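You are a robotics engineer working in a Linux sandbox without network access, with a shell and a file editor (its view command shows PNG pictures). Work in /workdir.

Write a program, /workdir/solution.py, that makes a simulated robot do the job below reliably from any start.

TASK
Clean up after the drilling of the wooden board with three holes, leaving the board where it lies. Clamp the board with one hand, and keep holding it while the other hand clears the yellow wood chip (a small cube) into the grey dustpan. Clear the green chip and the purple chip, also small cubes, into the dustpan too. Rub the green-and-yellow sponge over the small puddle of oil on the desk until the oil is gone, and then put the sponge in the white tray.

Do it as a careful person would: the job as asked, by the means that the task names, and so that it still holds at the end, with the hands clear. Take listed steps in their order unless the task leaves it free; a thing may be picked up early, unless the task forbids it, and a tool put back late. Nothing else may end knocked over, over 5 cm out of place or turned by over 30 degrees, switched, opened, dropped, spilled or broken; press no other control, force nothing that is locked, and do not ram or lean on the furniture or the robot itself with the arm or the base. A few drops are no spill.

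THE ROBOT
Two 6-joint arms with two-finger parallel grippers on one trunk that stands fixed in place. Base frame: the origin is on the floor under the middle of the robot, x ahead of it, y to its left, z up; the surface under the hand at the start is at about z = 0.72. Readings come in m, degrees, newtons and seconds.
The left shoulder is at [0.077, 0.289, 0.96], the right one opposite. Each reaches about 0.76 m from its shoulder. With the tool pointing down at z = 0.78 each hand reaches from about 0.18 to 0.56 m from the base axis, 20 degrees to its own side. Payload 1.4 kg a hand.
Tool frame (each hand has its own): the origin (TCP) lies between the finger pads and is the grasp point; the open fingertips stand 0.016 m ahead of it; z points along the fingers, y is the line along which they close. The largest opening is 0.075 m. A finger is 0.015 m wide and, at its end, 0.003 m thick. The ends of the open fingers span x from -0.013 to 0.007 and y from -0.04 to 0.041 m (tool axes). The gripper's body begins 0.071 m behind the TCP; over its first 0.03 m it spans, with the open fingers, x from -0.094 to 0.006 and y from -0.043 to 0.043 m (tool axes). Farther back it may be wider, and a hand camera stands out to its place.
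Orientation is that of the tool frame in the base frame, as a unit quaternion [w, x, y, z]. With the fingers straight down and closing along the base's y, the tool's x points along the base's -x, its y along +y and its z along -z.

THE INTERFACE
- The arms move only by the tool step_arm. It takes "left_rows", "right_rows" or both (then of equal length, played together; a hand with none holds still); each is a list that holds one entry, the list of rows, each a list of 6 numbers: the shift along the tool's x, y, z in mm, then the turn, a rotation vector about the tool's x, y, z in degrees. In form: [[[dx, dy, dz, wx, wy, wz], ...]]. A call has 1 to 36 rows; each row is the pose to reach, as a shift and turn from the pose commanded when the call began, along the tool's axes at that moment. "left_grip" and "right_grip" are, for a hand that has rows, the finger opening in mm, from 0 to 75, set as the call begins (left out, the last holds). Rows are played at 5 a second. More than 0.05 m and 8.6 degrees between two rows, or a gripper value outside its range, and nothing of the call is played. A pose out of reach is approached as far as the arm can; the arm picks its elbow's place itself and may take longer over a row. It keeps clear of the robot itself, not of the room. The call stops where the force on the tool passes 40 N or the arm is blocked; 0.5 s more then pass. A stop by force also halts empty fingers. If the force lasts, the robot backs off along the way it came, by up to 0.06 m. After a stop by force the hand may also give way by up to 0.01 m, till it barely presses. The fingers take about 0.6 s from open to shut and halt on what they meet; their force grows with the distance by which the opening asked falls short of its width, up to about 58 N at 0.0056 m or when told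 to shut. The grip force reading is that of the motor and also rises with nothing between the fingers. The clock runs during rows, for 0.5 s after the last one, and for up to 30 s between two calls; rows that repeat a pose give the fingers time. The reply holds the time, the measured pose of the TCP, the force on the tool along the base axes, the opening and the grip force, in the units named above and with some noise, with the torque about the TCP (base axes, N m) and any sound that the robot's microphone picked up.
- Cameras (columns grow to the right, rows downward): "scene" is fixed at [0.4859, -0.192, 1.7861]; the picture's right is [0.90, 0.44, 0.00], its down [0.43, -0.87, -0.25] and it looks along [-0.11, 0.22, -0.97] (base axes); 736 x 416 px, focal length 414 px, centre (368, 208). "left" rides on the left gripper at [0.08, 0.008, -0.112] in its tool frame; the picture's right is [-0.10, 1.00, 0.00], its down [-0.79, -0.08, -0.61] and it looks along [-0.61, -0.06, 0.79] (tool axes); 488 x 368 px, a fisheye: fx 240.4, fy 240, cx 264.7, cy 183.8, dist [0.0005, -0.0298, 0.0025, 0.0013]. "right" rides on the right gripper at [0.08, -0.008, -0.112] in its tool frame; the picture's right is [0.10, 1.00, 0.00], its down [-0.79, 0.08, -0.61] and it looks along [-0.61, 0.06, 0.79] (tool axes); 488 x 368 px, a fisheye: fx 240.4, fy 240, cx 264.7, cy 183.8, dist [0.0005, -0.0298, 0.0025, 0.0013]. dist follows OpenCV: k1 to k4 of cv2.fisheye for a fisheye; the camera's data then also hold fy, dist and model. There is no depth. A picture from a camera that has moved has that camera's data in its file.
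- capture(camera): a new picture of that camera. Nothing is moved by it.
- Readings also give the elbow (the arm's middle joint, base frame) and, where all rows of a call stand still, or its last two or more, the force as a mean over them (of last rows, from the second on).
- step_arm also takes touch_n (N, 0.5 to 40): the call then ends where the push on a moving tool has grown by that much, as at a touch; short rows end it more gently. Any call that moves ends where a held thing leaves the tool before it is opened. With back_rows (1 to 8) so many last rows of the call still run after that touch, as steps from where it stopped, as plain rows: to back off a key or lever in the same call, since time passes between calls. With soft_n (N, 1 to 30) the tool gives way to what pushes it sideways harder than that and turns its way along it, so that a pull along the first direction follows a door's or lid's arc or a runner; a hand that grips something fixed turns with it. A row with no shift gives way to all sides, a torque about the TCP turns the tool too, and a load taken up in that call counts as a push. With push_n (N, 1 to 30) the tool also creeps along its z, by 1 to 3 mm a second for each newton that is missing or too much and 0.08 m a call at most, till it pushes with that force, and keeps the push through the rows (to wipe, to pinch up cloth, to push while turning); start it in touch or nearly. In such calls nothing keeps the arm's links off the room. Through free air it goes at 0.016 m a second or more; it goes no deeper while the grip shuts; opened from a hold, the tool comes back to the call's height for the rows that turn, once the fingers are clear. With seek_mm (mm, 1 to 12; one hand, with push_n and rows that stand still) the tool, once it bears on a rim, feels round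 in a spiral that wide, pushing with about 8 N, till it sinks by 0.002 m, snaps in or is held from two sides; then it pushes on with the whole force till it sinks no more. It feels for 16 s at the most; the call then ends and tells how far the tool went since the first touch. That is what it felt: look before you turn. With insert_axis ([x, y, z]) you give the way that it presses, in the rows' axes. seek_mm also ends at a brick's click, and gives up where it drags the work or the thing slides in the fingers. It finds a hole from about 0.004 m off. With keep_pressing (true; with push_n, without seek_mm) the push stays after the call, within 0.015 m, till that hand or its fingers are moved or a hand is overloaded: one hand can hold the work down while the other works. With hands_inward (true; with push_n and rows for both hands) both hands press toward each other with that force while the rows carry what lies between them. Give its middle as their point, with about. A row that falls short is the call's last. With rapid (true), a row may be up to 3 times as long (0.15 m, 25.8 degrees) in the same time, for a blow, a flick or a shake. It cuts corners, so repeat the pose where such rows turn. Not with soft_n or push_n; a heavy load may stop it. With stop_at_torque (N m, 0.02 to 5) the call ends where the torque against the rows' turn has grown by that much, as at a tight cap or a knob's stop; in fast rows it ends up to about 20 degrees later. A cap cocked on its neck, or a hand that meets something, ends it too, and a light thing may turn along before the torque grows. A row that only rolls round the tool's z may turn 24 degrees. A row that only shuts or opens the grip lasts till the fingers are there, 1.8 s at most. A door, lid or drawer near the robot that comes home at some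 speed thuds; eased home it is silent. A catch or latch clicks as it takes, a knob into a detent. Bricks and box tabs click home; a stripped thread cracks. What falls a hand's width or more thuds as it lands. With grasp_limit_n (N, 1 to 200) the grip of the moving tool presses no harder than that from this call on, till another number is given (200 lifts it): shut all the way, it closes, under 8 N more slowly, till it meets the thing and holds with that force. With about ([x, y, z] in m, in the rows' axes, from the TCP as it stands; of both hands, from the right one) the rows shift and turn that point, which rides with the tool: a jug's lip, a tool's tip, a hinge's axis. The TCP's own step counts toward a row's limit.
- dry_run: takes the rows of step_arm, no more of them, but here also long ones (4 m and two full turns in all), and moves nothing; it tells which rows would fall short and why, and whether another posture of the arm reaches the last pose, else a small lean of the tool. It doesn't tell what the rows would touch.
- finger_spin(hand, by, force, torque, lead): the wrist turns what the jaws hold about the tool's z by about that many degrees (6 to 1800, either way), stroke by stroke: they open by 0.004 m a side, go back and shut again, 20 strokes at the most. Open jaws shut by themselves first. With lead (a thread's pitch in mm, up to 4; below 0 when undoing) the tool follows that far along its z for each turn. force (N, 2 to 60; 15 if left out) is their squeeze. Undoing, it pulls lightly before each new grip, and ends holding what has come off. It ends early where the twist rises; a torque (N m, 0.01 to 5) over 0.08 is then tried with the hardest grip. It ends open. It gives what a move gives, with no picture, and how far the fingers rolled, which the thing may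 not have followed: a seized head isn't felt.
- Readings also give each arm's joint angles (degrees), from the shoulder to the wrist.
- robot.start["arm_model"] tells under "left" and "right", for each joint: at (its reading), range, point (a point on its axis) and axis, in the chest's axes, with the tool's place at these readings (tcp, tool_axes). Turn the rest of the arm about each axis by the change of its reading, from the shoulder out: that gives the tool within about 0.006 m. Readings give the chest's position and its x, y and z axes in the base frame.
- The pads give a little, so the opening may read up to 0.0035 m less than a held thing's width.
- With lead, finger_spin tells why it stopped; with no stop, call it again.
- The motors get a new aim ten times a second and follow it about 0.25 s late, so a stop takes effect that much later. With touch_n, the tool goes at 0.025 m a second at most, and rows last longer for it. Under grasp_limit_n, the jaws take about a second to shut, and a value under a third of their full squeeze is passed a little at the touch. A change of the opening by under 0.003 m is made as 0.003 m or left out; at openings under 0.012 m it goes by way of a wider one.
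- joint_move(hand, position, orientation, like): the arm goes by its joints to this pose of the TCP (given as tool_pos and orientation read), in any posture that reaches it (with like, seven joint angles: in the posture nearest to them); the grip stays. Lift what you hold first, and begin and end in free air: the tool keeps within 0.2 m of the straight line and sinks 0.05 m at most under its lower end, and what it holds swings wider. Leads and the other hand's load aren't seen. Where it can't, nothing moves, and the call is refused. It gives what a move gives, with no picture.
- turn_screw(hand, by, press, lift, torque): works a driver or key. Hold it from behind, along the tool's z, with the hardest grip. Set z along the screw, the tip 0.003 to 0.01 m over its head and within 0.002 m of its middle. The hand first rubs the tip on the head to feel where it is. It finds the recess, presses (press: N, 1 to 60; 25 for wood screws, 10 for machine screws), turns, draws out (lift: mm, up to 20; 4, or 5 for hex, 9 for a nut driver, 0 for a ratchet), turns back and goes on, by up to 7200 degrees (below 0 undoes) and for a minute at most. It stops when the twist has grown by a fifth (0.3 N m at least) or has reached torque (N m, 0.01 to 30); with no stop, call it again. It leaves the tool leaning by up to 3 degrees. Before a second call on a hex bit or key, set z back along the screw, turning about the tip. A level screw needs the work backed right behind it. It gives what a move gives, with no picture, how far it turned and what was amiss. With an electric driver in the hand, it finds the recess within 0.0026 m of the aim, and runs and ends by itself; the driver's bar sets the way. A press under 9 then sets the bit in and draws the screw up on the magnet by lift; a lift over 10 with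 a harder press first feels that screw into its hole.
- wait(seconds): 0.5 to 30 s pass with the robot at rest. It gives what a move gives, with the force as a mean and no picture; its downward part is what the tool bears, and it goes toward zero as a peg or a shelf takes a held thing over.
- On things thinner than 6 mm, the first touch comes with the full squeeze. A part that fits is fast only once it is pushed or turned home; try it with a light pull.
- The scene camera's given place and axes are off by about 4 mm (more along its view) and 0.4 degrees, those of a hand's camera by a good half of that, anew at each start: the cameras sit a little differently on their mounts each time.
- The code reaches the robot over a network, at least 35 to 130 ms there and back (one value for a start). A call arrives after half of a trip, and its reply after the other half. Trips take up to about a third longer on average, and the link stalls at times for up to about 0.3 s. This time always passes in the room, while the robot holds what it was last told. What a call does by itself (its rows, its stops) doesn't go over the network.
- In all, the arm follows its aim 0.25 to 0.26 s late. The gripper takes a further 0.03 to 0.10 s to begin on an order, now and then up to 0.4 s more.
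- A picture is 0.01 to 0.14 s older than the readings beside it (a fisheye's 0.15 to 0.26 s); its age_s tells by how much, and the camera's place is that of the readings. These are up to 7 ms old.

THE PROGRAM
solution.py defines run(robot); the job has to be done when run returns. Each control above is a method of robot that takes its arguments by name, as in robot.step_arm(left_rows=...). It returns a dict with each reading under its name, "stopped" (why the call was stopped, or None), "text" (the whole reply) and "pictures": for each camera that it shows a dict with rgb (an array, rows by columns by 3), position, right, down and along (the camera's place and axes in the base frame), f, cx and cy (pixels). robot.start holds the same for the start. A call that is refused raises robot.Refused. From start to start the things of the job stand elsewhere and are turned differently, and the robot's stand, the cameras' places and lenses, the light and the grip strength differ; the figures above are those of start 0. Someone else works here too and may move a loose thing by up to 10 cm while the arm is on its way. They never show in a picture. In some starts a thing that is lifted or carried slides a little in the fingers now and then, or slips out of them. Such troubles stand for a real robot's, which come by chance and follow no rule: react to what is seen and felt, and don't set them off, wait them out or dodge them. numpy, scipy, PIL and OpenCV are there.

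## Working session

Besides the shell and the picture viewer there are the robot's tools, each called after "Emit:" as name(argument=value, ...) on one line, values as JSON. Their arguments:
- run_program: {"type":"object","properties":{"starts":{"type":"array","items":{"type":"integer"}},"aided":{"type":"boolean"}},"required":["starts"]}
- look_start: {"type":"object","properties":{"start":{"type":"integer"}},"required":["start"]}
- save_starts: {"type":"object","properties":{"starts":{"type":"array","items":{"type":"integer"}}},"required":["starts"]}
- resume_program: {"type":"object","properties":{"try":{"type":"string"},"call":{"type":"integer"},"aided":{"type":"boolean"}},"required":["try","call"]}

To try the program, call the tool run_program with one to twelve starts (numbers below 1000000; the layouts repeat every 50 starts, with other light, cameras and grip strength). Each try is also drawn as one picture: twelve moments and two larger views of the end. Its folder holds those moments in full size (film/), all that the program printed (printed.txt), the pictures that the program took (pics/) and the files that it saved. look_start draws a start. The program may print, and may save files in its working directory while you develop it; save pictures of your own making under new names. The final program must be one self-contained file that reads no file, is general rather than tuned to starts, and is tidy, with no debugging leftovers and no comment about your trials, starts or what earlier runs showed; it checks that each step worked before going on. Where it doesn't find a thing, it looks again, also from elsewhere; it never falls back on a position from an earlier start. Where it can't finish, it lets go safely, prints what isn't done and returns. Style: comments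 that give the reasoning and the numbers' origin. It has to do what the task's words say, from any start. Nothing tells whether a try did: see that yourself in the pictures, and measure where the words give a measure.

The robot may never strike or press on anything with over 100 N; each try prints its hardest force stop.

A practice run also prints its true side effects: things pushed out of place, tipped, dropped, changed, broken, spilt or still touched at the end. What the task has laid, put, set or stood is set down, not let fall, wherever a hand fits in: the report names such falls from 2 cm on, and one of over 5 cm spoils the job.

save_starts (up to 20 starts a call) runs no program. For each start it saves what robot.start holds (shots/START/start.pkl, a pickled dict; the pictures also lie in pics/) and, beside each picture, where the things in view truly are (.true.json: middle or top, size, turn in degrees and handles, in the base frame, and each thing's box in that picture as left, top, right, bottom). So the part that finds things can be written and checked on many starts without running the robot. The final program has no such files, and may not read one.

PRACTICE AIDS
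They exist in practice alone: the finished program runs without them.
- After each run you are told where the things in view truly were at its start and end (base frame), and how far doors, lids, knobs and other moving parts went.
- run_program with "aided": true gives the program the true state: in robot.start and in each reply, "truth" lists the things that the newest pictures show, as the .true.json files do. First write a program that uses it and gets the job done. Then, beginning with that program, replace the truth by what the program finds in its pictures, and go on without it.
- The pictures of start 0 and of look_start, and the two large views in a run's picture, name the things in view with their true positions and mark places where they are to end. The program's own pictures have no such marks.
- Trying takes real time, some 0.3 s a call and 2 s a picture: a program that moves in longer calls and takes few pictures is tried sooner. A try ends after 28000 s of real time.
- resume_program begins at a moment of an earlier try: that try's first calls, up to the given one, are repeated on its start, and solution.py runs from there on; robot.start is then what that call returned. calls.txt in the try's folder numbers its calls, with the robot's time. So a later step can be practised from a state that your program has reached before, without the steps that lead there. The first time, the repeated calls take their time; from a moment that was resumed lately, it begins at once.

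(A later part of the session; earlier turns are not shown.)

```bash
cd /workdir && sed -n 280,540p src/f_job.py
```

```text
        tight = np.minimum(crowding(gaps(self.other(arm).balls()[None], bulk(options))[0]), 5) if options else []
        return [option._replace(cost=option.cost + extra) for option, extra in zip(options, tight)]

    # ------------------------------------------------------------ taking and putting

    def approach(self, arm, name, stance):
        """Goes to the stance, steered by a look from the hover and another from halfway down."""
        self.tried.append(stance.T)
        arm.spread = stance.opening
        self.travel(arm, hover_of(stance), arm.spread)
        arm.hover = shifted(self.sight(arm, name, stance), stance.way)
        arm.settle(arm.hover, 0.004)
        arm.settle(shifted(arm.hover, -0.5 * stance.way), 0.004)
        # If the second look fails twice at this stance, the view is to blame, and the first one has to do.
        T = self.sight(arm, name, stance, again=True, needed=sum(alike([stance], T)[0] for T in self.tried) < 2)
        arm.hover = shifted(T, stance.way)
        arm.settle(shifted(T, 0.5 * stance.way), 0.004)
        arm.settle(T)
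        if apart(arm.at, T)[0] > 0.007:       # half of the room that the open fingers leave on either side
            raise Setback(f"the {arm.hand} hand doesn't get to the {name}")

    def clamp(self, arm, stance):
        """Takes hold of the board. If the other hand has it, that one lets go only afterwards, room permitting."""
        other = self.other(arm)
        if not (arm.clamp and arm.clamp.T is stance.T):
            self.unclamp(arm)
            if gaps(other.balls()[None], stance.balls[None])[0, 0] < GUARD + 0.01:
                self.unclamp(other)
            self.approach(arm, "board", stance)
            above = arm.at
            if stance.shut:
                arm.grip(0, 20)
                missed = not arm.holds() or abs(arm.opening - stance.shut) > 0.006
            else:
                arm.bear_down(9)
                missed = apart(above, arm.at)[0] > 0.015         # beside the wood, it would sink by 25 mm or more
            if missed:
                raise Setback(f"the {arm.hand} hand has missed the board")
            arm.clamp, arm.seat = stance, arm.at
        self.unclamp(other)
        self.realign()

    def unclamp(self, arm):
        if arm.clamp:
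            arm.grip(arm.spread)
            arm.clamp = None
            self.park(arm)

    def check_grips(self):
        reply = self.robot.wait(seconds=0.5)
        for arm in self.arms:
            arm.read(reply)
            if (arm.load or arm.clamp) and not arm.holds():
                raise Setback(f"the {arm.hand} hand has lost the {arm.load or 'board'}")

    def take(self, arm, name, stance):
        self.approach(arm, name, stance)
        self.check_grips()
        arm.grip(stance.shut, 30)
        if name in CHIPS and 0.033 < arm.opening < 0.0405:       # neither by two faces (30 mm) nor by two edges (42 mm)
            raise Setback(f"the {name} chip sits askew in the {arm.hand} hand")
        arm.load, arm.hold = name, hold_of(name, self.things.pop(name), stance.T)
        if not arm.holds():
            raise Setback(f"the {arm.hand} hand has missed the {name}")
        arm.back_away()

    def draw_near(self, arm, name, stance):
        """Slides a thing nearer if the stance gives so slight a grip that it might fall. Tells whether it did."""
        place = self.things[name]
        move = slide(arm.hand, name, place, stance, self.boxes(name)) if slight(name, place, stance) else None
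        if move is None:
            return False
        self.approach(arm, name, stance)
        arm.grip(stance.shut, 20)
        arm.follow(line(arm.at, move @ arm.at, 0.006))
        arm.hover = shifted(arm.at, HOVER * UP)
        arm.grip(arm.spread)
        del self.things[name]
        return True

    def put(self, arm, spots):
        """Sets the load down at the best of the spots, and looks where it lies."""
        name = arm.load
        stance = self.placing(arm, name, arm.hold, spots, self.other(arm).balls())
        if stance.cost == np.inf:
            raise Setback(f"the {arm.hand} hand has no way to set the {name} down")
        self.tried.append(stance.T)
        at = stance.T @ arm.hold
        height = surface(self.things, name, at[:2, 3])
        T, doubt = stance.T, 0.008
        if height == DESK:                    # nothing to steer by, and the height is the less sure
            self.travel(arm, hover_of(stance))
            doubt = 0.02
        elif height == DESK + TRAY_FLOOR:
            self.travel(arm, self.beside(arm, stance))
            T = self.sight(arm, "tray", stance)
            self.travel(arm, shifted(T, stance.way))
            self.sight(arm, "tray", stance, again=True, needed=False)          # to tell if it has been moved meanwhile
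        else:
            self.travel(arm, hover_of(stance))
            T = self.sight(arm, "pan", stance)
        arm.hover = shifted(T, stance.way)
        arm.settle(arm.hover, 0.004)
        arm.lower(T, doubt)
        self.check_grips()
        arm.grip(arm.spread if height == DESK else stance.opening)
        arm.load, self.things[name] = None, np.r_[at[:2, 3], height, np.arctan2(at[1, 0], at[0, 0])]
        if height == DESK:
            self.set_down.append(name)
        arm.back_away()
        found = arm.view().find(name, self.things, self.things[name])
        there = found and np.linalg.norm(found[0][:2] - self.things[name][:2]) < 0.035
        if name not in self.survey() and not there:
            del self.things[name]
            self.locate(name)

    # ------------------------------------------------------------ wiping

    def rub(self, arm, stance, aside):
        """Lets the sponge sink onto the desk by a light push, then rubs at that height, round a point that lies
        aside from the stance. Under a lasting push it would sink to the fingertips and drag."""
        self.travel(arm, hover_of(stance))
        arm.hover = hover_of(stance)
        arm.lower(stance.T, 0.02)
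        at = stance.T @ arm.hold
        shifts = strokes(np.arctan2(at[1, 0], at[0, 0]), carried(stance.T, arm.tool_balls()), self.boxes(), aside)
        arm.follow(shifted(arm.at, shifts))
        arm.back_away()

    def oil_left(self, arm, stance):
        """Takes the sponge out of the scene camera's way, and gives the points of oil that this sees."""
        far, angle = grid((0.13, 0.17, 0.21), YAWS)
        T = shifted(hover_of(stance), far[:, None] * turn(2, angle)[..., 0])
        cost = 10 * np.linalg.norm(T[:, :2, 3] - MIDDLE, axis=1)             # over the desk, in case it slips
        options = stances(arm.hand, T, cost, arm.opening, self.boxes(), [0 * UP], load_balls("sponge", arm.hold))
        self.travel(arm, next((option.T for option in options if not self.scene.hides(option.balls, self.puddle)), PARK[arm.hand]))
        self.survey()
        return self.scene.stains(self.things, self.puddle)

    # ------------------------------------------------------------ the steps

    def clear(self, name):
        """Brings a chip into the pan, the yellow one with the board held. Drawing it near and a relay take a round each."""
        def goals(arm):
            return [self.chip_spots(arm, name)]

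        for _ in range(4):
            self.locate("pan", name, *["board"] * (name == "yellow"))
            if self.lies_in(name, "pan"):
                return
            arm = self.carrier(name)
            if arm is None and name == "yellow":
                # A pinch holds the board best; pressing on it leaves the other hand more room.
                arm, _, partner = self.choose(name, "pan", goals, ((clamps, 0), (presses, max(9 - 4 * self.setbacks, 0))))
                self.clamp(self.other(arm), partner)
                pick = self.plan(arm, name, goals)[1]            # anew, for the clamp as it has turned out
                if pick is None:
                    raise Setback("the hand on the board is in the way")
                self.take(arm, name, pick)
            elif arm is None:
                arm, pick, _ = self.choose(name, "pan", goals)
                if self.draw_near(arm, name, pick):
                    continue
                self.take(arm, name, pick)
            elif name == "yellow" and not self.other(arm).clamp:
                self.put(arm, self.relay_spots(arm, name, arm))          # the board has got away: begin again
                continue
            self.put(arm, self.chip_spots(arm, name))
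        if not self.lies_in(name, "pan"):
            raise Setback(f"the {name} chip isn't in the pan")

    def sponge_in_hand(self):
        """The arm that holds the sponge, after taking it if need be."""
        for _ in range(4):
            self.locate("sponge", "tray")
            if self.carrier("sponge"):
                return self.carrier("sponge")
            arm, pick, _ = self.choose("sponge", "tray", self.sponge_spots)
            if not self.draw_near(arm, "sponge", pick):
                self.take(arm, "sponge", pick)
        raise Setback("the sponge can't be taken across its width")

    def wipe(self):
        """Rubs until no oil shows; twice at least, for drops that are too fine to be seen."""
        while not self.wiped and self.rubs < TRIES:
            self.locate("oil")
            arm = self.sponge_in_hand()
            stance = self.placing(arm, "sponge", arm.hold, wipe_spots(self.puddle, self.boxes()), self.other(arm).balls())
            if stance.cost == np.inf:
                raise Setback(f"the {arm.hand} hand has no way to get the sponge to the oil")
            self.rub(arm, stance, max(self.flecks, key=np.linalg.norm, default=(0, 0)))
            self.rubs += 1
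            self.flecks = self.oil_left(arm, stance) - self.puddle
            self.wiped = self.rubs >= 2 and len(self.flecks) == 0

    def stow_sponge(self):
        self.locate("sponge", "tray")
        if not self.lies_in("sponge", "tray"):
            self.put(self.sponge_in_hand(), tray_spots(self.things["tray"]))
        if not self.lies_in("sponge", "tray"):
            raise Setback("the sponge isn't in the tray")

    def free_hands(self):
        """Sets down whatever is still carried, lets go of the board and parks."""
        for arm in self.arms:
            if arm.load:
                self.put(arm, self.relay_spots(arm, arm.load, arm))
        for arm in self.arms:
            self.unclamp(arm)
            self.park(arm)

    def recover(self):
        """After a setback: empty fingers open, the hands back away, and the desk is looked at anew."""
        reply = self.robot.wait(seconds=0.5)
        for arm in self.arms:
            arm.read(reply)
            if not ((arm.load or arm.clamp) and arm.holds()):
                arm.load = arm.clamp = None
                if arm.hover is not None:
                    arm.grip(arm.spread)
            if not arm.clamp:
                arm.back_away()
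        self.survey()

    def attempt(self, step, *args):
        told = set()
        for self.setbacks in range(TRIES):
            try:
                if self.setbacks:
                    self.recover()
                return step(*args)
            except (Setback, self.robot.Refused) as why:
                if str(why) not in told:
                    print("Setback:", why)
                told.add(str(why))

    def undone(self):
        left = [f"the {name} chip isn't in the dustpan" for name in CHIPS if not self.lies_in(name, "pan")]
        return left + ["the oil isn't wiped up"] * (not self.wiped) + ["the sponge isn't in the tray"] * (not self.lies_in("sponge", "tray"))

    def run(self):
        self.attempt(self.survey)
        for _ in range(2):                    # the second round mends what the last look shows to be amiss
            for name in CHIPS:
                self.attempt(self.clear, name)
                self.attempt(self.free_hands)
            for step in (self.wipe, self.stow_sponge, self.free_hands):
                self.attempt(step)
            if not self.undone():
                print("The job is done.")
                return
        print("Not done:", "; ".join(self.undone()) + ".")


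def run(robot):
    Job(robot).run()
```

```bash
cd /workdir && cat src/c_vis.py
```

```text
# ---------------------------------------------------------------- the things' shapes
# All in the thing's own frame (origin under its middle), measured in the cameras' pictures.

CHIPS = ("yellow", "green", "purple")
CHIP = 0.03                                   # edge of a chip
BOARD = (0.064, 0.2, 0.026)
SPONGE = (0.09, 0.06, 0.032)
PAN_FLOOR, TRAY_FLOOR = 0.005, 0.004
SQUARE_HOLE, ROUND_HOLE, OBLONG_HOLE = -0.07, -0.014, 0.054    # along the board; all 0.034 wide


def corners(x, y, z0, z1):
    return grid((-x / 2, x / 2), (-y / 2, y / 2), (z0, z1)).T


def rounded(x, y, r, z):
    a = np.radians([0, 45, 90])
    quarter = np.c_[x / 2 - r + r * np.cos(a), y / 2 - r + r * np.sin(a), [z] * 3]
    return np.vstack([quarter * [i, j, 1] for i in (1, -1) for j in (1, -1)])


def ring(points):
    return np.stack([points, np.roll(points, -1, 0)], 1)


def board_rims():
    """The rims of the holes, and for each piece of rim the middle of its hole. The square one comes last."""
    a = np.radians(np.arange(0, 360, 30))
    square = np.array([[-1, -1, 0], [1, -1, 0], [1, 1, 0], [-1, 1, 0]])
    circle = 0.0174 * np.c_[np.cos(a), np.sin(a), 0 * a]
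    middles = np.array([[0, y, BOARD[2]] for y in [OBLONG_HOLE] * 4 + [ROUND_HOLE] * 12 + [SQUARE_HOLE] * 4])
    return np.vstack([ring(square * [0.017, 0.032, 0]), ring(circle), ring(square * 0.017)]) + middles[:, None], middles


RIMS = board_rims()
HULL = {name: corners(CHIP, CHIP, 0, CHIP) for name in CHIPS}
HULL["board"] = corners(BOARD[0], BOARD[1], 0, BOARD[2])
HULL["sponge"] = np.vstack([rounded(0.092, 0.062, 0.007, z) for z in (0.026, 0.032)])   # its green layer
HULL["foam"] = np.vstack([rounded(0.09, 0.06, 0.007, z) for z in (0.006, 0.032)])       # its yellow layer, if it lies upside down
HULL["tray"] = rounded(0.169, 0.119, 0.015, 0.032)               # its rim; the walls mirror the wood
HULL["pan"] = np.array([[x, y, z] for y in (-0.121, 0.121)       # the lip is at +x, the handle at -x
                        for x, z in ((-0.082, 0), (-0.08, 0.051), (0, 0.043), (0.132, 0.002))])
# The point that a thing's patch of colour is centred on, and that patch's area from above.
PATCH = {name: ((0, 0, CHIP / 2), 0.0011) for name in CHIPS}
PATCH.update(board=((0, OBLONG_HOLE, BOARD[2]), 0.0021), sponge=((0, 0, 0.03), 0.0057), foam=((0, 0, 0.025), 0.0065),
             tray=((0, 0, 0.02), 0.018), pan=((0, 0, 0.01), 0.038))
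SYMMETRY = dict({name: 90 for name in CHIPS}, board=360, pan=360, sponge=180, foam=180, tray=180)
# The mix of red, green and blue that is higher inside a thing's outline than on the desk.
CONTRAST = dict(yellow=(0.2, 0.85, -1), green=(-1, 0, 0), purple=(0, -1, 0), sponge=(-1, 0, 0), foam=(0, 1, -1),
                tray=(-0.7, 0, 0.7), pan=(-1, 0, 0.2), board=(0, -1, 0))
ALIKE = dict(yellow=["sponge"], green=["sponge"], sponge=["green"], foam=["yellow"])
PUDDLE_AREA, PUDDLE_RADIUS = 0.0016, 0.045    # what a puddle measures; 7 mm more than it reaches
WORK_AREA = np.array([[0.12, -0.5], [0.92, 0.5]])              # about what the two arms reach
WINDOW = np.ones((5, 5), np.uint8)            # the pixels over which a sharp edge is blurred


def outline(name, place, eye, covered=True):
    """A thing's edges as seen from eye, in its own frame, and for each a point on its inner side."""
    if name == "board":                       # wood on wood: only the holes stand out, unless a chip covers one
        return [part[:-4] if covered else part for part in RIMS]
    V = HULL[name]
    d = V - apply(inv(placed(place)), eye)
    z = d.mean(0) / np.linalg.norm(d.mean(0))
    across = np.linalg.svd(z[None])[2][1:]
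    flat = d @ across.T / np.maximum(d @ z, 1e-3)[:, None]
    order = cv2.convexHull(flat.astype(np.float32), returnPoints=False)[:, 0]
    return ring(V[order]), np.tile(V.mean(0), (len(order), 1))


def surface(things, name, xy):
    """Height of what the named thing rests on at xy."""
    for base, low, high, top in (("board", (-0.032, -0.1), (0.032, 0.1), BOARD[2]),
                                 ("pan", (-0.08, -0.12), (0.1, 0.12), PAN_FLOOR),
                                 ("tray", (-0.073, -0.048), (0.073, 0.048), TRAY_FLOOR)):
        if name not in ("board", "pan", "tray") and base in things:
            p = apply(inv(placed(things[base])), [xy[0], xy[1], 0])[:2]
            if within(p, (low, high)):
                return DESK + top
    return DESK


# ---------------------------------------------------------------- seeing

def sample(image, uv):
    uv = np.asarray(uv, np.float32)
    flat = uv.reshape(len(uv), -1, 2)
    out = cv2.remap(image, flat, None, cv2.INTER_LINEAR, borderMode=cv2.BORDER_REPLICATE)
    return out.reshape(uv.shape[:-1] + image.shape[2:])


def contours(mask, least):
    """The outlines of those patches that are at least so many pixels thick."""
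    mask = cv2.morphologyEx(mask.astype(np.uint8), cv2.MORPH_OPEN, np.ones((least, least), np.uint8))
    return cv2.findContours(mask, cv2.RETR_EXTERNAL, cv2.CHAIN_APPROX_NONE)[0]


def within(points, bounds):
    return np.all(points > bounds[0]) and np.all(points < bounds[1])


def camera_pose(picture):
    u, _, vt = np.linalg.svd(np.stack([picture["right"], picture["down"], picture["along"]], 1))
    return pose(picture["position"], u @ vt)


class View:
    """One picture. Colours are taken relative to the desk's, which undoes light and colour cast."""

    def __init__(self, picture, arms=(), bias=0.0, mount=None, opening=0.0, desk=None):
        self.rgb = np.asarray(picture["rgb"])
        self.T = shifted(camera_pose(picture), bias)
        self.f = np.array([picture["f"], picture.get("fy", picture["f"])], float)
        self.c = np.array([picture["cx"], picture["cy"]], float)
        self.k = np.array(picture["dist"], float) if picture.get("model") == "fisheye" else None
        self.tool = None if mount is None else self.T @ inv(mount)
        self.doubt = 10 if mount is None else 54                 # px; a hand is off by up to 6 degrees and 25 mm
        self.covered = True                   # whether the yellow chip may lie on the board's square hole
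        image = cv2.GaussianBlur(self.rgb.astype(np.float32), (0, 0), 0.8) + 2
        self.open = np.zeros(image.shape[:2], np.float32)        # 1 where the desk can be seen
        self.open[3:-3, 3:-3] = 1
        for *middle, radius in arms:
            ahead = apply(inv(self.T), middle)[2]
            if ahead > 2 * radius:
                cv2.circle(self.open, self.project(middle).round().astype(int), int(self.f[0] * (radius + 0.006) / ahead), 0, -1)
        if mount is not None:
            self.open[self.own_hand(mount, opening) > 0] = 0
            v, u = np.indices(self.open.shape)
            self.open[np.hypot(u - self.c[0], v - self.c[1]) > 1.04 * self.f[0]] = 0      # beyond the lens's circle
        if desk is None:                      # a camera's first picture shows more wood on the desk than anything else
            uv = self.project(grid(np.arange(0.3, 0.9, 0.02), np.arange(-0.3, 0.4, 0.02), [DESK]).T)
            colours = sample(image, uv)[sample(self.open, uv) == 1]
            desk = np.median(colours[colours[:, 1] > 0.6 * np.percentile(colours[:, 1], 75)], 0)
        r, g, b = np.moveaxis(image / desk, -1, 0)
        wood = (self.open > 0) & (g > 0.5) & (r > 0.8 * b) & (r < 1.75 * b) & (r > 0.78 * g) & (r < 1.26 * g)
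        self.desk = np.median(image[wood], 0) if wood.any() else desk
        self.image = image / self.desk
        logs = np.log(self.image + 0.02)
        self.light = logs[..., 1]
        self.red, self.blue = logs[..., 0] - self.light, logs[..., 2] - self.light
        self.tint = self.blue + 1.2 * self.red                   # low on oil, but not in shade, which also reddens
        self.pale = self.blue > 0.2 + 0.35 * np.clip(self.light, 0, 0.35)     # more so than the desk's sheen

    def correct(self, shift, swing):
        """Takes over the hand's error as a look from nearby has shown it."""
        true = pose(self.tool[:3, 3] + shift, swing @ self.tool[:3, :3])
        self.T, self.tool, self.doubt = true @ inv(self.tool) @ self.T, true, 24

    def project(self, points, T=None):
        T = self.T if T is None else T
        X = (np.asarray(points, float) - T[:3, 3]) @ T[:3, :3]
        if self.k is None:
            return X[..., :2] / X[..., 2:] * self.f + self.c
        r = np.maximum(np.hypot(X[..., 0], X[..., 1]), 1e-9)
        angle = np.minimum(np.arctan2(r, X[..., 2]), 1.8)        # the lens model folds back farther out
        return X[..., :2] * (angle * self.stretch(angle) / r)[..., None] * self.f + self.c

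    def stretch(self, angle):
        return np.polyval(np.r_[self.k[::-1], 1], angle ** 2)

    def on_plane(self, uv, z):
        """Where the rays of these pixels meet the level z (far off, for rays that don't)."""
        m = (np.asarray(uv, float) - self.c) / self.f
        ahead = np.ones_like(m[..., :1])
        if self.k is not None:
            angle = bent = np.maximum(np.linalg.norm(m, axis=-1, keepdims=True), 1e-9)
            for _ in range(8):
                angle = bent / self.stretch(angle)
            m, ahead = m * np.sin(angle) / bent, np.cos(angle)
        d = np.concatenate([m, ahead], -1) @ self.T[:3, :3].T
        return self.T[:3, 3] + d * (z - self.T[2, 3]) / np.minimum(d[..., 2:], -1e-3)

    def own_hand(self, mount, opening):
        """The pixels that the camera's own gripper covers."""
        finger = np.array([[0.008, 0, 0.017], [-0.012, 0, 0.017], [0.008, 0.004, 0.017], [0.008, 0.025, -0.055],
                           [0.008, 0.025, -0.066], [0.008, 0, -0.066], [-0.094, 0, -0.06]]) + [0, opening / 2, 0]
        body = grid((0.009, -0.094), (-0.055, 0.055), (-0.062, -0.2)).T
        mask = np.zeros(self.rgb.shape[:2], np.uint8)
        for V in (finger, finger * [1, -1, 1], body):
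            dense = np.linspace(V[:, None], V[None], 5).reshape(-1, 3)
            cv2.fillConvexPoly(mask, cv2.convexHull(self.project(dense, mount).round().astype(np.int32)), 1)
        return cv2.dilate(mask, np.ones((9, 9), np.uint8))

    def colour(self, name):
        """The pixels that have the thing's colour. The limits lie about halfway to the desk's."""
        light, red, blue = self.light, self.red, self.blue
        if name == "purple":
            return (red > 0.45) & (blue > 0.6) & (light + red > -1.7)
        if name in ("green", "sponge"):
            return (red < -0.5) & (light > -1.9)
        if name == "yellow":                  # in the shade, lit by the desk, wood is nearly as yellow
            return (blue < -0.8 + np.clip(1.75 * light, -0.7, 0)) & (np.abs(red - 0.1) < 0.22) & (light > -1.3)
        if name == "foam":
            return (self.tint < -0.3 + 0.6 * np.minimum(light, 0)) & (np.abs(red) < 0.25) & (light > -1.3)
        if name == "board":                   # a hole: wood, darker than all within a hole's width
            width = int(0.05 * self.f[0] / (self.T[2, 3] - DESK)) | 1
            around = cv2.morphologyEx(light, cv2.MORPH_CLOSE, cv2.getStructuringElement(cv2.MORPH_ELLIPSE, (width, width)))
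            return (light < around - 0.2) & (blue < 0.15) & (red > 0)
        return self.pale & (red < 0) & (light > -0.9)            # the pan's and the tray's grey

    def patches(self, name):
        """Middles of the patches of colour that are about the thing's size."""
        anchor, area = PATCH[name]
        found = []
        for contour in contours(self.colour(name) * self.open, 3):
            points = self.on_plane(contour[:, 0], DESK + anchor[2])
            m = cv2.moments((points[:, :2] * 1000).astype(np.float32))
            if 0.2 < m["m00"] * 1e-6 / area < (4 if name in CHIPS else 2):
                xy = np.array([m["m10"], m["m01"]]) / m["m00"] / 1000
                if within(xy, WORK_AREA):
                    found.append(self.project([xy[0], xy[1], DESK + anchor[2]]))
        return found

    def edge_samples(self, name, place, T=None):
        """Points along the outline: in the thing's frame, in the picture, and their outward normals."""
        T = self.T if T is None else T
        at = placed(place)
        edges, inner = outline(name, place, T[:3, 3], self.covered)
        ends = self.project(apply(at, edges), T)
        counts = np.clip(np.linalg.norm(ends[:, 1] - ends[:, 0], axis=1) / 3, 1, 12).astype(int)
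        k = np.repeat(np.arange(len(edges)), counts)
        along = edges[k, 1] - edges[k, 0]
        P = edges[k, 0] + np.concatenate([0.1 + 0.8 * (np.arange(n) + 0.5) / n for n in counts])[:, None] * along
        uv = self.project(apply(at, P), T)
        t = self.project(apply(at, P + 0.01 * along), T) - uv
        N = np.c_[t[:, 1], -t[:, 0]] / np.maximum(np.linalg.norm(t, axis=1, keepdims=True), 1e-9)
        inward = self.project(apply(at, P + 0.01 * (inner[k] - P)), T) - uv
        return P, uv, N * -np.sign((inward * N).sum(1))[:, None]

    def match(self, name, guesses, span):
        """Slides the outline of each guessed place by up to span pixels; gives the best score, place and shift."""
        if name == "board":
            inside = -np.clip(self.light, -1.2, 0.4) / 0.25
        elif name == "pan":                   # grey, or the black of its lip and shaded walls
            inside = self.pale | (self.light < -1.1)
        else:
            inside = self.colour(name)
        blur = 1.0 if self.tool is None else 1.8                 # a hand's unknown tilt distorts the outline
        inside = cv2.GaussianBlur(inside.astype(np.float32), (0, 0), blur)
        steps = np.linspace(-span, span, 2 * int(np.ceil(span / 2)) + 1)
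        shifts = grid(steps, steps).T[:, None]
        best = (-1.0, None, None)
        for place in guesses:
            at = placed(place)
            _, uv, N = self.edge_samples(name, place)
            seen = sample(self.open, uv + shifts)
            step = np.clip(sample(inside, uv - 2.5 * blur * N + shifts) - sample(inside, uv + 2.5 * blur * N + shifts), -0.3, 1)
            score = (step * seen).sum(1) / np.maximum(seen.sum(1), 0.4 * len(uv))
            if name == "pan":                 # its outline is nearly square: the black lip tells the front
                lip, floor = (sample(self.light, self.project(apply(at, grid([x], (-0.08, -0.04, 0, 0.04, 0.08), [0.004]).T)) + shifts)
                              for x in (0.11, 0.06))
                score = 0.7 * score + 0.3 * np.clip(floor - lip, 0, 1).mean(1)
            score -= 0.04 * np.linalg.norm(shifts[:, 0], axis=1) / span      # no sliding along a half-hidden outline
            i = score.argmax()
            if score[i] > best[0]:
                best = (score[i], place, shifts[i, 0])
        return best

    def edges_near(self, name, place, T, reach):
        """For each point of the outline the sharpest step of colour within reach pixels across it."""
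        P, uv, N = self.edge_samples(name, place, T)
        steps = np.arange(-reach - 1, reach + 1.01, 0.5)
        profile = sample(self.image, uv[:, None] + steps[:, None] * N[:, None]) @ np.array(CONTRAST[name])
        drop, at = profile[:, :-4] - profile[:, 4:], steps[2:-2]
        i = np.clip((drop * np.exp(-0.5 * (at / reach) ** 2)).argmax(1), 1, len(at) - 2)
        a, b, c = (drop[np.arange(len(drop)), i + j] for j in (-1, 0, 1))
        offset = at[i] + 0.5 * np.clip(0.5 * (a - c) / np.minimum(a - 2 * b + c, -1e-6), -1, 1)
        seen = sample(self.open, uv) > 0.99
        return P, uv + offset[:, None] * N, N, seen * np.clip((b - 0.03) / 0.07, 0, 1), seen

    def fit(self, name, place, shift):
        """Fits the thing's place to its edges. A hand's true height and tilt differ from the readings
        by some mm and degrees, so they are fitted too. Gives the share of the outline that fits,
        the place, and the true pose of the camera."""
        pivot = (self.T if self.tool is None else self.tool)[:3, 3]
        spread = np.r_[0.05, 0.05, 0.5, (0.009, 0.045, 0.045) if self.tool is not None else (1e-6,) * 3]

        def unpack(x):
            R = Rotation.from_rotvec([x[4], x[5], 0]).as_matrix()
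            camera = pose(pivot + R @ (self.T[:3, 3] - pivot) + x[3] * UP, R @ self.T[:3, :3])
            return place + [x[0], x[1], 0, x[2]], camera

        def miss(x):
            at, camera = unpack(x)
            return ((self.project(apply(placed(at), P), camera) - uv) * N).sum(1)

        def solve(x, weight, outlier):
            for _ in range(3):
                r = miss(x)
                J = np.stack([(miss(x + e) - r) / 1e-5 for e in np.eye(6) * 1e-5], 1)
                w = weight / (1 + (r / outlier) ** 2) ** 2 / 1.5 ** 2              # edges are good to 1.5 px
                x = x - np.linalg.solve(J.T @ (J * w[:, None]) + np.diag(spread ** -2.0), J.T @ (w * r) + x / spread ** 2)
            return x

        P, uv, N = self.edge_samples(name, place)
        uv = uv + shift
        x = solve(np.zeros(6), 0.1 * sample(self.open, uv) + 0.01, np.inf)         # first the outline as it was matched
        for reach in (10, 8, 6, 4, 2.5, 2.5) if self.tool is not None else (3, 2.5, 2):
            P, uv, N, weight, seen = self.edges_near(name, *unpack(x), reach)
            x = solve(x, weight, 0.35 * reach)
        share = (weight * (np.abs(miss(x)) < 1.3)).sum() / max(seen.sum(), 0.4 * len(seen))
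        return (share, *unpack(x))

    def find(self, name, things, expected=None, least=0.0):
        """Looks for a thing: all over the picture, or round the place where it is expected.
        Gives its place and the camera's true pose, or None. A find rates up to 2.5, a little more where expected,
        and has to rate least."""
        anchor = np.array(PATCH[name][0])
        self.covered = "yellow" not in things or things["yellow"][2] == DESK + BOARD[2]
        found = []

        def judge(score, place, shift, trust=0.0):
            if score > 0.45:
                share, place, camera = self.fit(name, place, shift)
                # A hand may see a thing beside what it is known to lie on.
                afloat = abs(place[2] - surface(things, name, place[:2])) > 0.01 and not (trust and self.tool is not None)
                # A corner of the sponge has the colours of two of the chips: neither may lie where the other is known to.
                pairs = [(things[other], place) if name in CHIPS else (place, things[other])
                         for other in ALIKE.get(name, ()) if other in things]
                mixed_up = any(np.all(np.abs(apply(inv(placed(sponge)), chip[:3])) < (0.05, 0.035, 1)) for sponge, chip in pairs)
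                astray = expected is not None and np.linalg.norm(place[:2] - expected[:2]) > 0.15    # it is moved by 0.1 m at most
                if share > 0.45 and not (afloat or mixed_up or astray):
                    in_view = sample(self.open, self.edge_samples(name, place, camera)[1]).mean()
                    found.append((score + share + 0.5 * in_view + trust, place, camera))

        if expected is not None:
            judge(*self.match(name, [expected + [0, 0, 0, a] for a in np.radians([-8, -4, 0, 4, 8])], self.doubt), trust=0.25)
        if not found or found[0][0] < 2.35:
            for uv in self.patches(name):
                z = surface(things, name, self.on_plane(uv, DESK + BOARD[2] + anchor[2]))
                if z != DESK + BOARD[2]:
                    z = surface(things, name, self.on_plane(uv, DESK + anchor[2]))
                middle = self.on_plane(uv, z + anchor[2])
                yaws = np.radians(np.arange(0, SYMMETRY[name], 6))
                guesses = [np.r_[(middle - turn(2, yaw) @ anchor)[:2], z, yaw] for yaw in yaws]
                span = {"pan": 0.04, "tray": 0.025}.get(name, 0.012) * self.f[0] / np.linalg.norm(middle - self.T[:3, 3])
                judge(*self.match(name, guesses, span))
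        rating, *best = max(found, key=lambda entry: entry[0], default=[-1])
        if name == "sponge" and not found:
            return self.find("foam", things, expected, least=1.9)
        return best if rating >= least else None

    def bare(self, things):
        """The pixels of the desk that neither an arm nor a known thing covers."""
        parts = contours((self.wood() & (self.light > -0.5)) * self.open, 7)      # the floor is brown too, but darker
        largest = max(map(cv2.contourArea, parts), default=0)
        mask = np.ones(self.open.shape, np.uint8)
        if largest:
            cv2.fillConvexPoly(mask, cv2.convexHull(np.vstack([c for c in parts if cv2.contourArea(c) > largest / 10])), 0)
        for name, place in things.items():
            for V in [HULL[name]] + [corners(sx, sy, 0, top) + [x, y, 0] for x, y, sx, sy, top in BOXES[name]]:
                V = apply(placed(place), V + 0.007 * np.sign(V - V.mean(0)))
                cv2.fillConvexPoly(mask, cv2.convexHull(self.project(V).round().astype(np.int32)), 1)
        return (self.open > 0) & (mask == 0)

    def wood(self):
        return (np.abs(self.red - 0.08) < 0.25) & (self.blue > -0.8) & ~self.pale & (self.light > -1)

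    def on_desk(self, contour):
        return self.on_plane(contour[:, 0], DESK)[:, :2].astype(np.float32)

    def oil(self, things):
        """The middle of the puddle, or None. Oil takes a third of the blue out of the wood's colour,
        and a glare may cover all of it but a thin rim. Shade and the light thrown by yellow things
        look much the same, but only oil has a sharp rim with dry wood round most of it."""
        bare = self.bare(things)
        size = 0.05 * self.f[0] / (self.T[2, 3] - DESK)
        desk = bare & (np.abs(self.red - 0.05) < 0.28) & (self.blue > -0.9) & (self.blue < 0.6) & (self.light > -1)
        wet = np.zeros_like(desk)
        for _ in range(2):                    # compared with the dry wood round about
            dry = (desk & ~wet).astype(np.float32)
            light, tint = (values - cv2.GaussianBlur(values * dry, (0, 0), size) / (cv2.GaussianBlur(dry, (0, 0), size) + 1e-6)
                           for values in (self.light, self.tint))
            glare = bare & (light > 0.05) & (light + tint > 0.2) & (self.blue > 0.1)
            wet = glare | desk & (tint < -0.15) & (np.abs(light) < 0.3)
        dry = (desk & ~wet & (np.abs(light) < 0.25)).astype(np.float32)
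        deepest = cv2.erode(self.tint, WINDOW)
        sharp = cv2.morphologyEx(self.tint + light * glare, cv2.MORPH_GRADIENT, WINDOW) > 0.15
        best = (0.5, None)                    # the share of the outline that is such a rim
        for contour in contours(cv2.morphologyEx(wet.astype(np.uint8), cv2.MORPH_CLOSE, WINDOW), 3):
            points = self.on_desk(contour)
            if PUDDLE_AREA / 2 < cv2.contourArea(points) < 3 * PUDDLE_AREA and within(points, WORK_AREA):
                (u, v), outward = contour[:, 0].T, contour[:, 0] - contour.mean(0)
                outside = contour[:, 0] + 5 * outward / np.linalg.norm(outward, axis=1, keepdims=True)
                rim = sharp[v, u] & (sample(dry, outside) == 1) & (sample(self.tint, outside) > deepest[v, u] + 0.08)
                if rim.mean() > best[0]:
                    best = (rim.mean(), (points[rim].min(0) + points[rim].max(0)) / 2)
        return best[1]

    def stains(self, things, middle):
        """The points near middle where the tint changes sharply, as at the rim of what is left of a puddle.
        A fleck of 8 mm changes it by 0.23 in the scene picture; the wood's and the camera's grain by 0.09 at most."""
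        change = cv2.morphologyEx(self.tint, cv2.MORPH_GRADIENT, WINDOW)
        v, u = np.nonzero((change > 0.13) & (cv2.erode(self.bare(things).astype(np.uint8), WINDOW) > 0))
        points = self.on_plane(np.c_[u, v], DESK)[:, :2]
        return points[np.linalg.norm(points - middle, axis=1) < PUDDLE_RADIUS]

    def hides(self, balls, middle):
        """Whether any of the balls is in the way of the view of a puddle."""
        depth = apply(inv(self.T), np.vstack([balls[:, :3], [*middle, DESK]]))[:, 2]
        off = np.linalg.norm(self.project(balls[:, :3]) - self.project([*middle, DESK]), axis=1) / self.f[0]
        return np.any(off < (balls[:, 3] + 0.015) / depth[:-1] + PUDDLE_RADIUS / depth[-1])

    def clutter(self, things):
        """Boxes round whatever else shows on the desk that is neither wood nor shade. Heights can't
        be seen from above, so a thing is taken to be as high as it is wide, up to 0.06 m."""
        foreign = self.pale | (np.abs(self.red - 0.08) > 0.3) | (self.blue < -1.1) | (self.light < -1.5)
        known = np.array([place[:2] for place in things.values()]).reshape(-1, 2)
        boxes = []
        for contour in contours(self.bare(things) & foreign, 4):
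            points = self.on_desk(contour)
            (x, y), size, yaw = cv2.minAreaRect(points)
            covers = np.abs((known - (x, y)) @ turn(2, np.radians(yaw))[:2, :2]) < np.array(size) / 2 + 0.02
            if any(within(p, WORK_AREA) for p in points) and not covers.all(1).any():
                boxes.append((x, y, np.radians(yaw), size[0] / 2, size[1] / 2, DESK + min(*size, 0.06)))
        return np.reshape(boxes, (-1, 6))
```

```bash
cd /workdir && cat t74.py t73.py mock.py chk.py
```

```text
"""largest gap between any pick and any pinch, with the present and with wider sets"""
import sys
exec(open('mock.py').read().split("if __name__")[0])
from multiprocessing import Pool
def wide_clamps(hand,place,boxes,other):
    found=[]
    P=[p for p in pinches() if p[2]<.05]+[((0,y),(1,0),BOARD[0],.5) for y in (-.094,-.085,-.075,-.06,-.045,-.03,-.015,0,.015,.03,.045,.06,.075,.085,.094)]
    for middle,way,width,cost in P:
        face,skew,lean,cant,depth=grid((-90,90),(0,-8,8),np.arange(-20,66,5),(0,-10,10,-20,20) if width<.05 else (0,-8,8),(.011,.007))
        R=tool_rot(np.degrees(place[3]+np.arctan2(way[1],way[0]))+face+skew,lean,cant)
        tip=np.array([[0.006,0,0.016],[-0.008,0,0.016],[0.006,0,0.004],[-0.02,0,0.004]])@np.swapaxes(R,1,2)
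        T=pose(apply(placed(place),[*middle,BOARD[2]])-depth[:,None]*UP-np.c_[tip.mean(1)[:,:2],tip[...,2].min(1)],R)
        c=cost+((lean-25)/50)**2+low_view(R)+(skew/8)**2+(cant/10)**2+(depth<.01)
        for s in stances(hand,T,c,min(width+.021,.075),boxes,[HOVER*UP],tip_boxes=other,most=5000):
            found.append(s._replace(balls=arm_balls(hand,joints(hand,s.T),hand_balls(hand,width)),shut=width))
    return found
def one(n):
    global r
    r=Fake(n);r.notes=[];j=MJob(r);j.truth=true_things(n);j.b0=j.balls();j.survey();out=f'{n}'
    picks=grasps('left','yellow',j.things['yellow'],j.boxes('yellow'),2000)
    picks=picks[:300]+picks[300::6]
    for kind in (clamps,wide_clamps):
        cl=kind('right',j.things['board'],j.boxes(),j.boxes('board'))
        if len(cl)>1500:
            g=gaps(bulk(picks[::12]),bulk(cl)).max(0);cl=[cl[i] for i in np.argsort(-g)[:1500]]
        g=gaps(bulk(picks),bulk(cl));tot=j.costs(picks)[:,None]+j.costs(cl)+crowding(g)
        a,b=np.unravel_index(tot.argmin() if tot.min()<np.inf else g.argmax(),g.shape)
        out+=f" | max {g.max()*1000:.0f} cost {tot.min():.1f} gap {g[a,b]*1000:.0f} [{_desc(picks[a].T)} {picks[a].cost:.1f}|{_desc(cl[b].T)} {cl[b].cost:.1f} {apply(inv(placed(j.things['board'])),cl[b].T[:3,3])[:2].round(2)}]"
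    return out
for o in Pool(2).map(one,[int(a) for a in sys.argv[1:]]): print(o)
"""pinch / press / right-hand-direct costs for the yellow chip"""
import sys
exec(open('mock.py').read().split("if __name__")[0])
from multiprocessing import Pool
def one(n):
    global r
    r=Fake(n);r.notes=[];j=MJob(r);j.truth=true_things(n);j.b0=j.balls();j.survey()
    L,R=j.arms;g=lambda arm:[pan_spots(j.things['pan'])]
    a=Job.plan(j,L,'yellow',g,j.clamp_options(R,clamps))
    if a[0]<4: return None
    b=Job.plan(j,R,'yellow',g,j.clamp_options(L,clamps))
    c=Job.plan(j,L,'yellow',g,j.clamp_options(R,presses))
    d=lambda o:'%.1f'%o[0]+(' [%s|%s gap %.0f]'%(_desc(o[1].T),_desc(o[2].T),1000*gaps(o[1].balls[None],o[2].balls[None])[0,0]) if o[1] else '')
    return f"{n} B{(j.things['board']*[1,1,0,57.3]).round(2)[[0,1,3]]} pinch {d(a)} right {d(b)} press {c[0]:.1f}"
for o in Pool(2).map(one,[int(a) for a in sys.argv[1:]] or range(50)):
    if o: print(o)
"""Kinematic dry run of the job's logic on the saved layouts."""
import sys,os,io
for f in ('a_base','b_arm','c_vis','d_plan','e_act','f_job'): exec(open(f'src/{f}.py').read())
exec(open('dev.py').read())
def _desc(T):
    R = T[:3, :3]; y = R[:, 1]; h = np.degrees(np.arctan2(-y[0], y[1])); M = turn(2, -np.radians(h)) @ R
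    return "h%+.0f l%.0f" % (h, np.degrees(np.arctan2(M[0, 2], -M[2, 2]))) + (" c%.0f" % np.degrees(np.arcsin(y[2])) if abs(y[2]) > .05 else "")
class Fake:
    class Refused(Exception): pass
    def __init__(s,n):
        s.start=pickle.load(open(f'shots/{n}/start.pkl','rb'));s.T={h:read_pose(s.start,h) for h in SIDE};s.A=dict(s.T);s.o={h:.075 for h in SIDE};s.g={h:0 for h in SIDE};s.t=0;s.calls=0
    def reply(s):
        r={'stopped':None}
        for h in SIDE:
            x,y,z,w=Rotation.from_matrix(s.T[h][:3,:3]).as_quat();r.update({h+'_tool_pos':s.T[h][:3,3],h+'_orientation':[w,x,y,z],h+'_opening':s.o[h],h+'_finger_force':s.g[h]})
        return r
    def wait(s,seconds): return s.reply()
    def capture(s,camera): return {'pictures':s.start['pictures']}
    def step_arm(s,**k):
        s.calls+=1
        if k.get('keep_pressing'): s.notes.append('PRESS')
        for h in SIDE:
            if h+'_rows' in k:
                rows=np.array(k[h+'_rows'][0]);P=s.A[h]@pose(rows[:,:3]/1000,Rotation.from_rotvec(np.radians(rows[:,3:])).as_matrix());s.t+=len(P)/5+.5
                for A,B in zip([s.A[h]]+list(P),P):
                    d,a=apart(A,B)
                    if d>.05 or a>8.6: raise s.Refused(f'row {d} {a}')
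                if slack(joints(h,P)).min()<-2: s.notes.append(f'reach{slack(joints(h,P)).min():.0f}')
                q=joints(h,s.T[h])
                for B,a in zip(P,joints(h,P)): d=friction(h,B);q=np.clip(q,a-d,a+d)
                s.A[h]=P[-1]
                if sys._getframe(3).f_code.co_name=='bear_down': s.notes.append('PRESS')
                elif rows.any(): s.T[h]=frames(h,q)[3]
                if h+'_grip' in k:
                    g=k[h+'_grip']/1000;s.o[h]=g if g or k.get('grasp_limit_n',200)>100 else s.width;s.g[h]=10 if k.get('grasp_limit_n',200)<100 else 0
        return s.reply()
class MJob(Job):
    def spot(s,view,name,hidden=False):
        if name=='oil':
            if not Job.spot(s,view,name): s.puddle=apply(placed(s.truth["tray"]*[1,1,1,0]),[0,.2,0])[:2]
            return True
        if name not in s.things: s.things[name]=s.truth[name]
        return True
    def survey(s):
        out=Job.survey(s)
        if not hasattr(s,'first'):
            s.first=View(s.robot.start['pictures']['scene'],s.b0);th=dict(s.things)
            for k in th:
                f=s.first.find(k,th,th[k])
                if f: th[k]=f[0]
            s.cl=s.first.clutter(th);s.cl=s.cl[np.linalg.norm(s.cl[:,:2]-s.truth['tray'][:2],axis=1)>.08];s.puddle=None;keep=s.things;s.things=th;s.spot(s.first,'oil');s.things=keep
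        s.scene,s.clutter=s.first,s.cl
        if CLEAN: s.scene.bare=lambda th,v=s.scene:View.bare(v,th)
        return out
    def sight(s,arm,name,stance,again=False,needed=True):
        s.robot.width=stance.shut or .03
        return stance.T
    def draw_near(s,arm,name,st):
        p=s.things[name];m=slide(arm.hand,name,p,st,s.boxes(name));o=Job.draw_near(s,arm,name,st)
        if o:
            T=m@placed(p);s.truth[name]=np.r_[T[:2,3],DESK,np.arctan2(T[1,0],T[0,0])];s.robot.notes.append(f"DRAW {1000*np.linalg.norm(T[:2,3]-p[:2]):.0f} {np.degrees(np.arctan2(m[1,0],m[0,0])):.0f}")
        return o
    def put(s,arm,spots):
        nm=arm.load;Job.put(s,arm,spots)
        if s.things[nm][2]==DESK: s.robot.notes.append(f"@{s.things[nm][:2].round(2)}")
    def oil_left(s,arm,stance):
        Job.oil_left(s,arm,stance)
        if s.rubs==1: s.robot.notes.append(f"look{arm.at[:3,3].round(2)}")
        return np.zeros((0,2))
    def plan(s,arm,name,goals,partners=None):
        t=time.time();o=Job.plan(s,arm,name,goals,partners)
        if partners is not None or name!='yellow': s.robot.notes.append(f"{arm.hand[0]}:{name[:3]} {o[0]:.1f}"+(f" {_desc(o[1].T)} s{1000*spare(joints(arm.hand,o[1].T)):.0f}" if o[0]>3 and o[1] else '')+(f" gap{1000*gaps(o[1].balls[None],o[2].balls[None])[0,0]:.0f} [{_desc(o[2].T)}]" if partners and o[1] else '')+(f' {time.time()-t:.0f}s' if time.time()-t>8 else ''))
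        return o
CLEAN=False
_route=route
def route(*a):
    t=time.time();o=_route(*a)
    if len(a)==7 and (o is None or time.time()-t>3): r.notes.append(f"route{a[6][0]}{'!' if o is None else ''} {time.time()-t:.0f}s")
    return o
if __name__=='__main__':
  _p=print
  for n in [int(a) for a in sys.argv[1:]] or range(50):
    r=Fake(n);r.notes=[];j=MJob(r);j.truth=true_things(n);j.b0=np.vstack([a.balls() for a in j.arms]);t=time.time()
    print=lambda *a:r.notes.append(' '.join(map(str,a))[:70])
    j.run()
    _p(n,' | '.join(r.notes).replace('The job is done.','ok'),j.set_down or '',f'{time.time()-t:.0f}s',flush=True)
"""chk.py RUN: setbacks, presses and slow spots from the logs"""
import sys,glob,re
for d in sorted(sum([glob.glob(f'runs/{r}*') for r in sys.argv[1:]],[])):
    L=open(d+'/log.txt').read().split('\n')
    F=[max(map(abs,map(float,m.group(1).split()))) for l in L for m in [re.search(r'F \[(.*?)\]',l)] if m]
    print(d[5:],'rubs',[l.split()[1] for l in L if l.startswith('oil')],'Fmax',max(F),'rec',sum(l.startswith('RECOVER') for l in L),*[k for k in ('BEAR','DRAWN','SOUND','TEXT','NONE') if any(k in l for l in L)],'puts',sum(l.startswith('put') for l in L))
```

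```bash
cd /workdir; cat mont.py; ls shots | wc -l; python3 - <<'E'
from PIL import Image
ims=[Image.open(f'shots/{n}/pics/000_scene.png').crop((150,40,590,376)) for n in (3,25,27,28,30,39,44,35)]
W=Image.new('RGB',(440*4,336*2))
for i,im in enumerate(ims): W.paste(im,(440*(i%4),336*(i//4)))
W.save('v/hard.png')
E
```

```text
import sys
from PIL import Image, ImageDraw
def mont(files,out,cols=3,scale=1.0):
    ims=[Image.open(f).convert('RGB') if isinstance(f,str) else Image.fromarray(f) for f in files]
    ims=[i.resize((int(i.width*scale),int(i.height*scale)),Image.LANCZOS) for i in ims]
    w=max(i.width for i in ims);h=max(i.height for i in ims)
    W=Image.new('RGB',(w*cols,h*((len(ims)+cols-1)//cols)))
    for k,i in enumerate(ims):
        if isinstance(files[k],str): ImageDraw.Draw(i).text((3,3),files[k].split('/')[-1],fill=(255,255,0))
        W.paste(i,((k%cols)*w,(k//cols)*h))
    W.save(out)
if __name__=='__main__':
    mont(sys.argv[4:],sys.argv[1],int(sys.argv[2]),float(sys.argv[3]))
150
```

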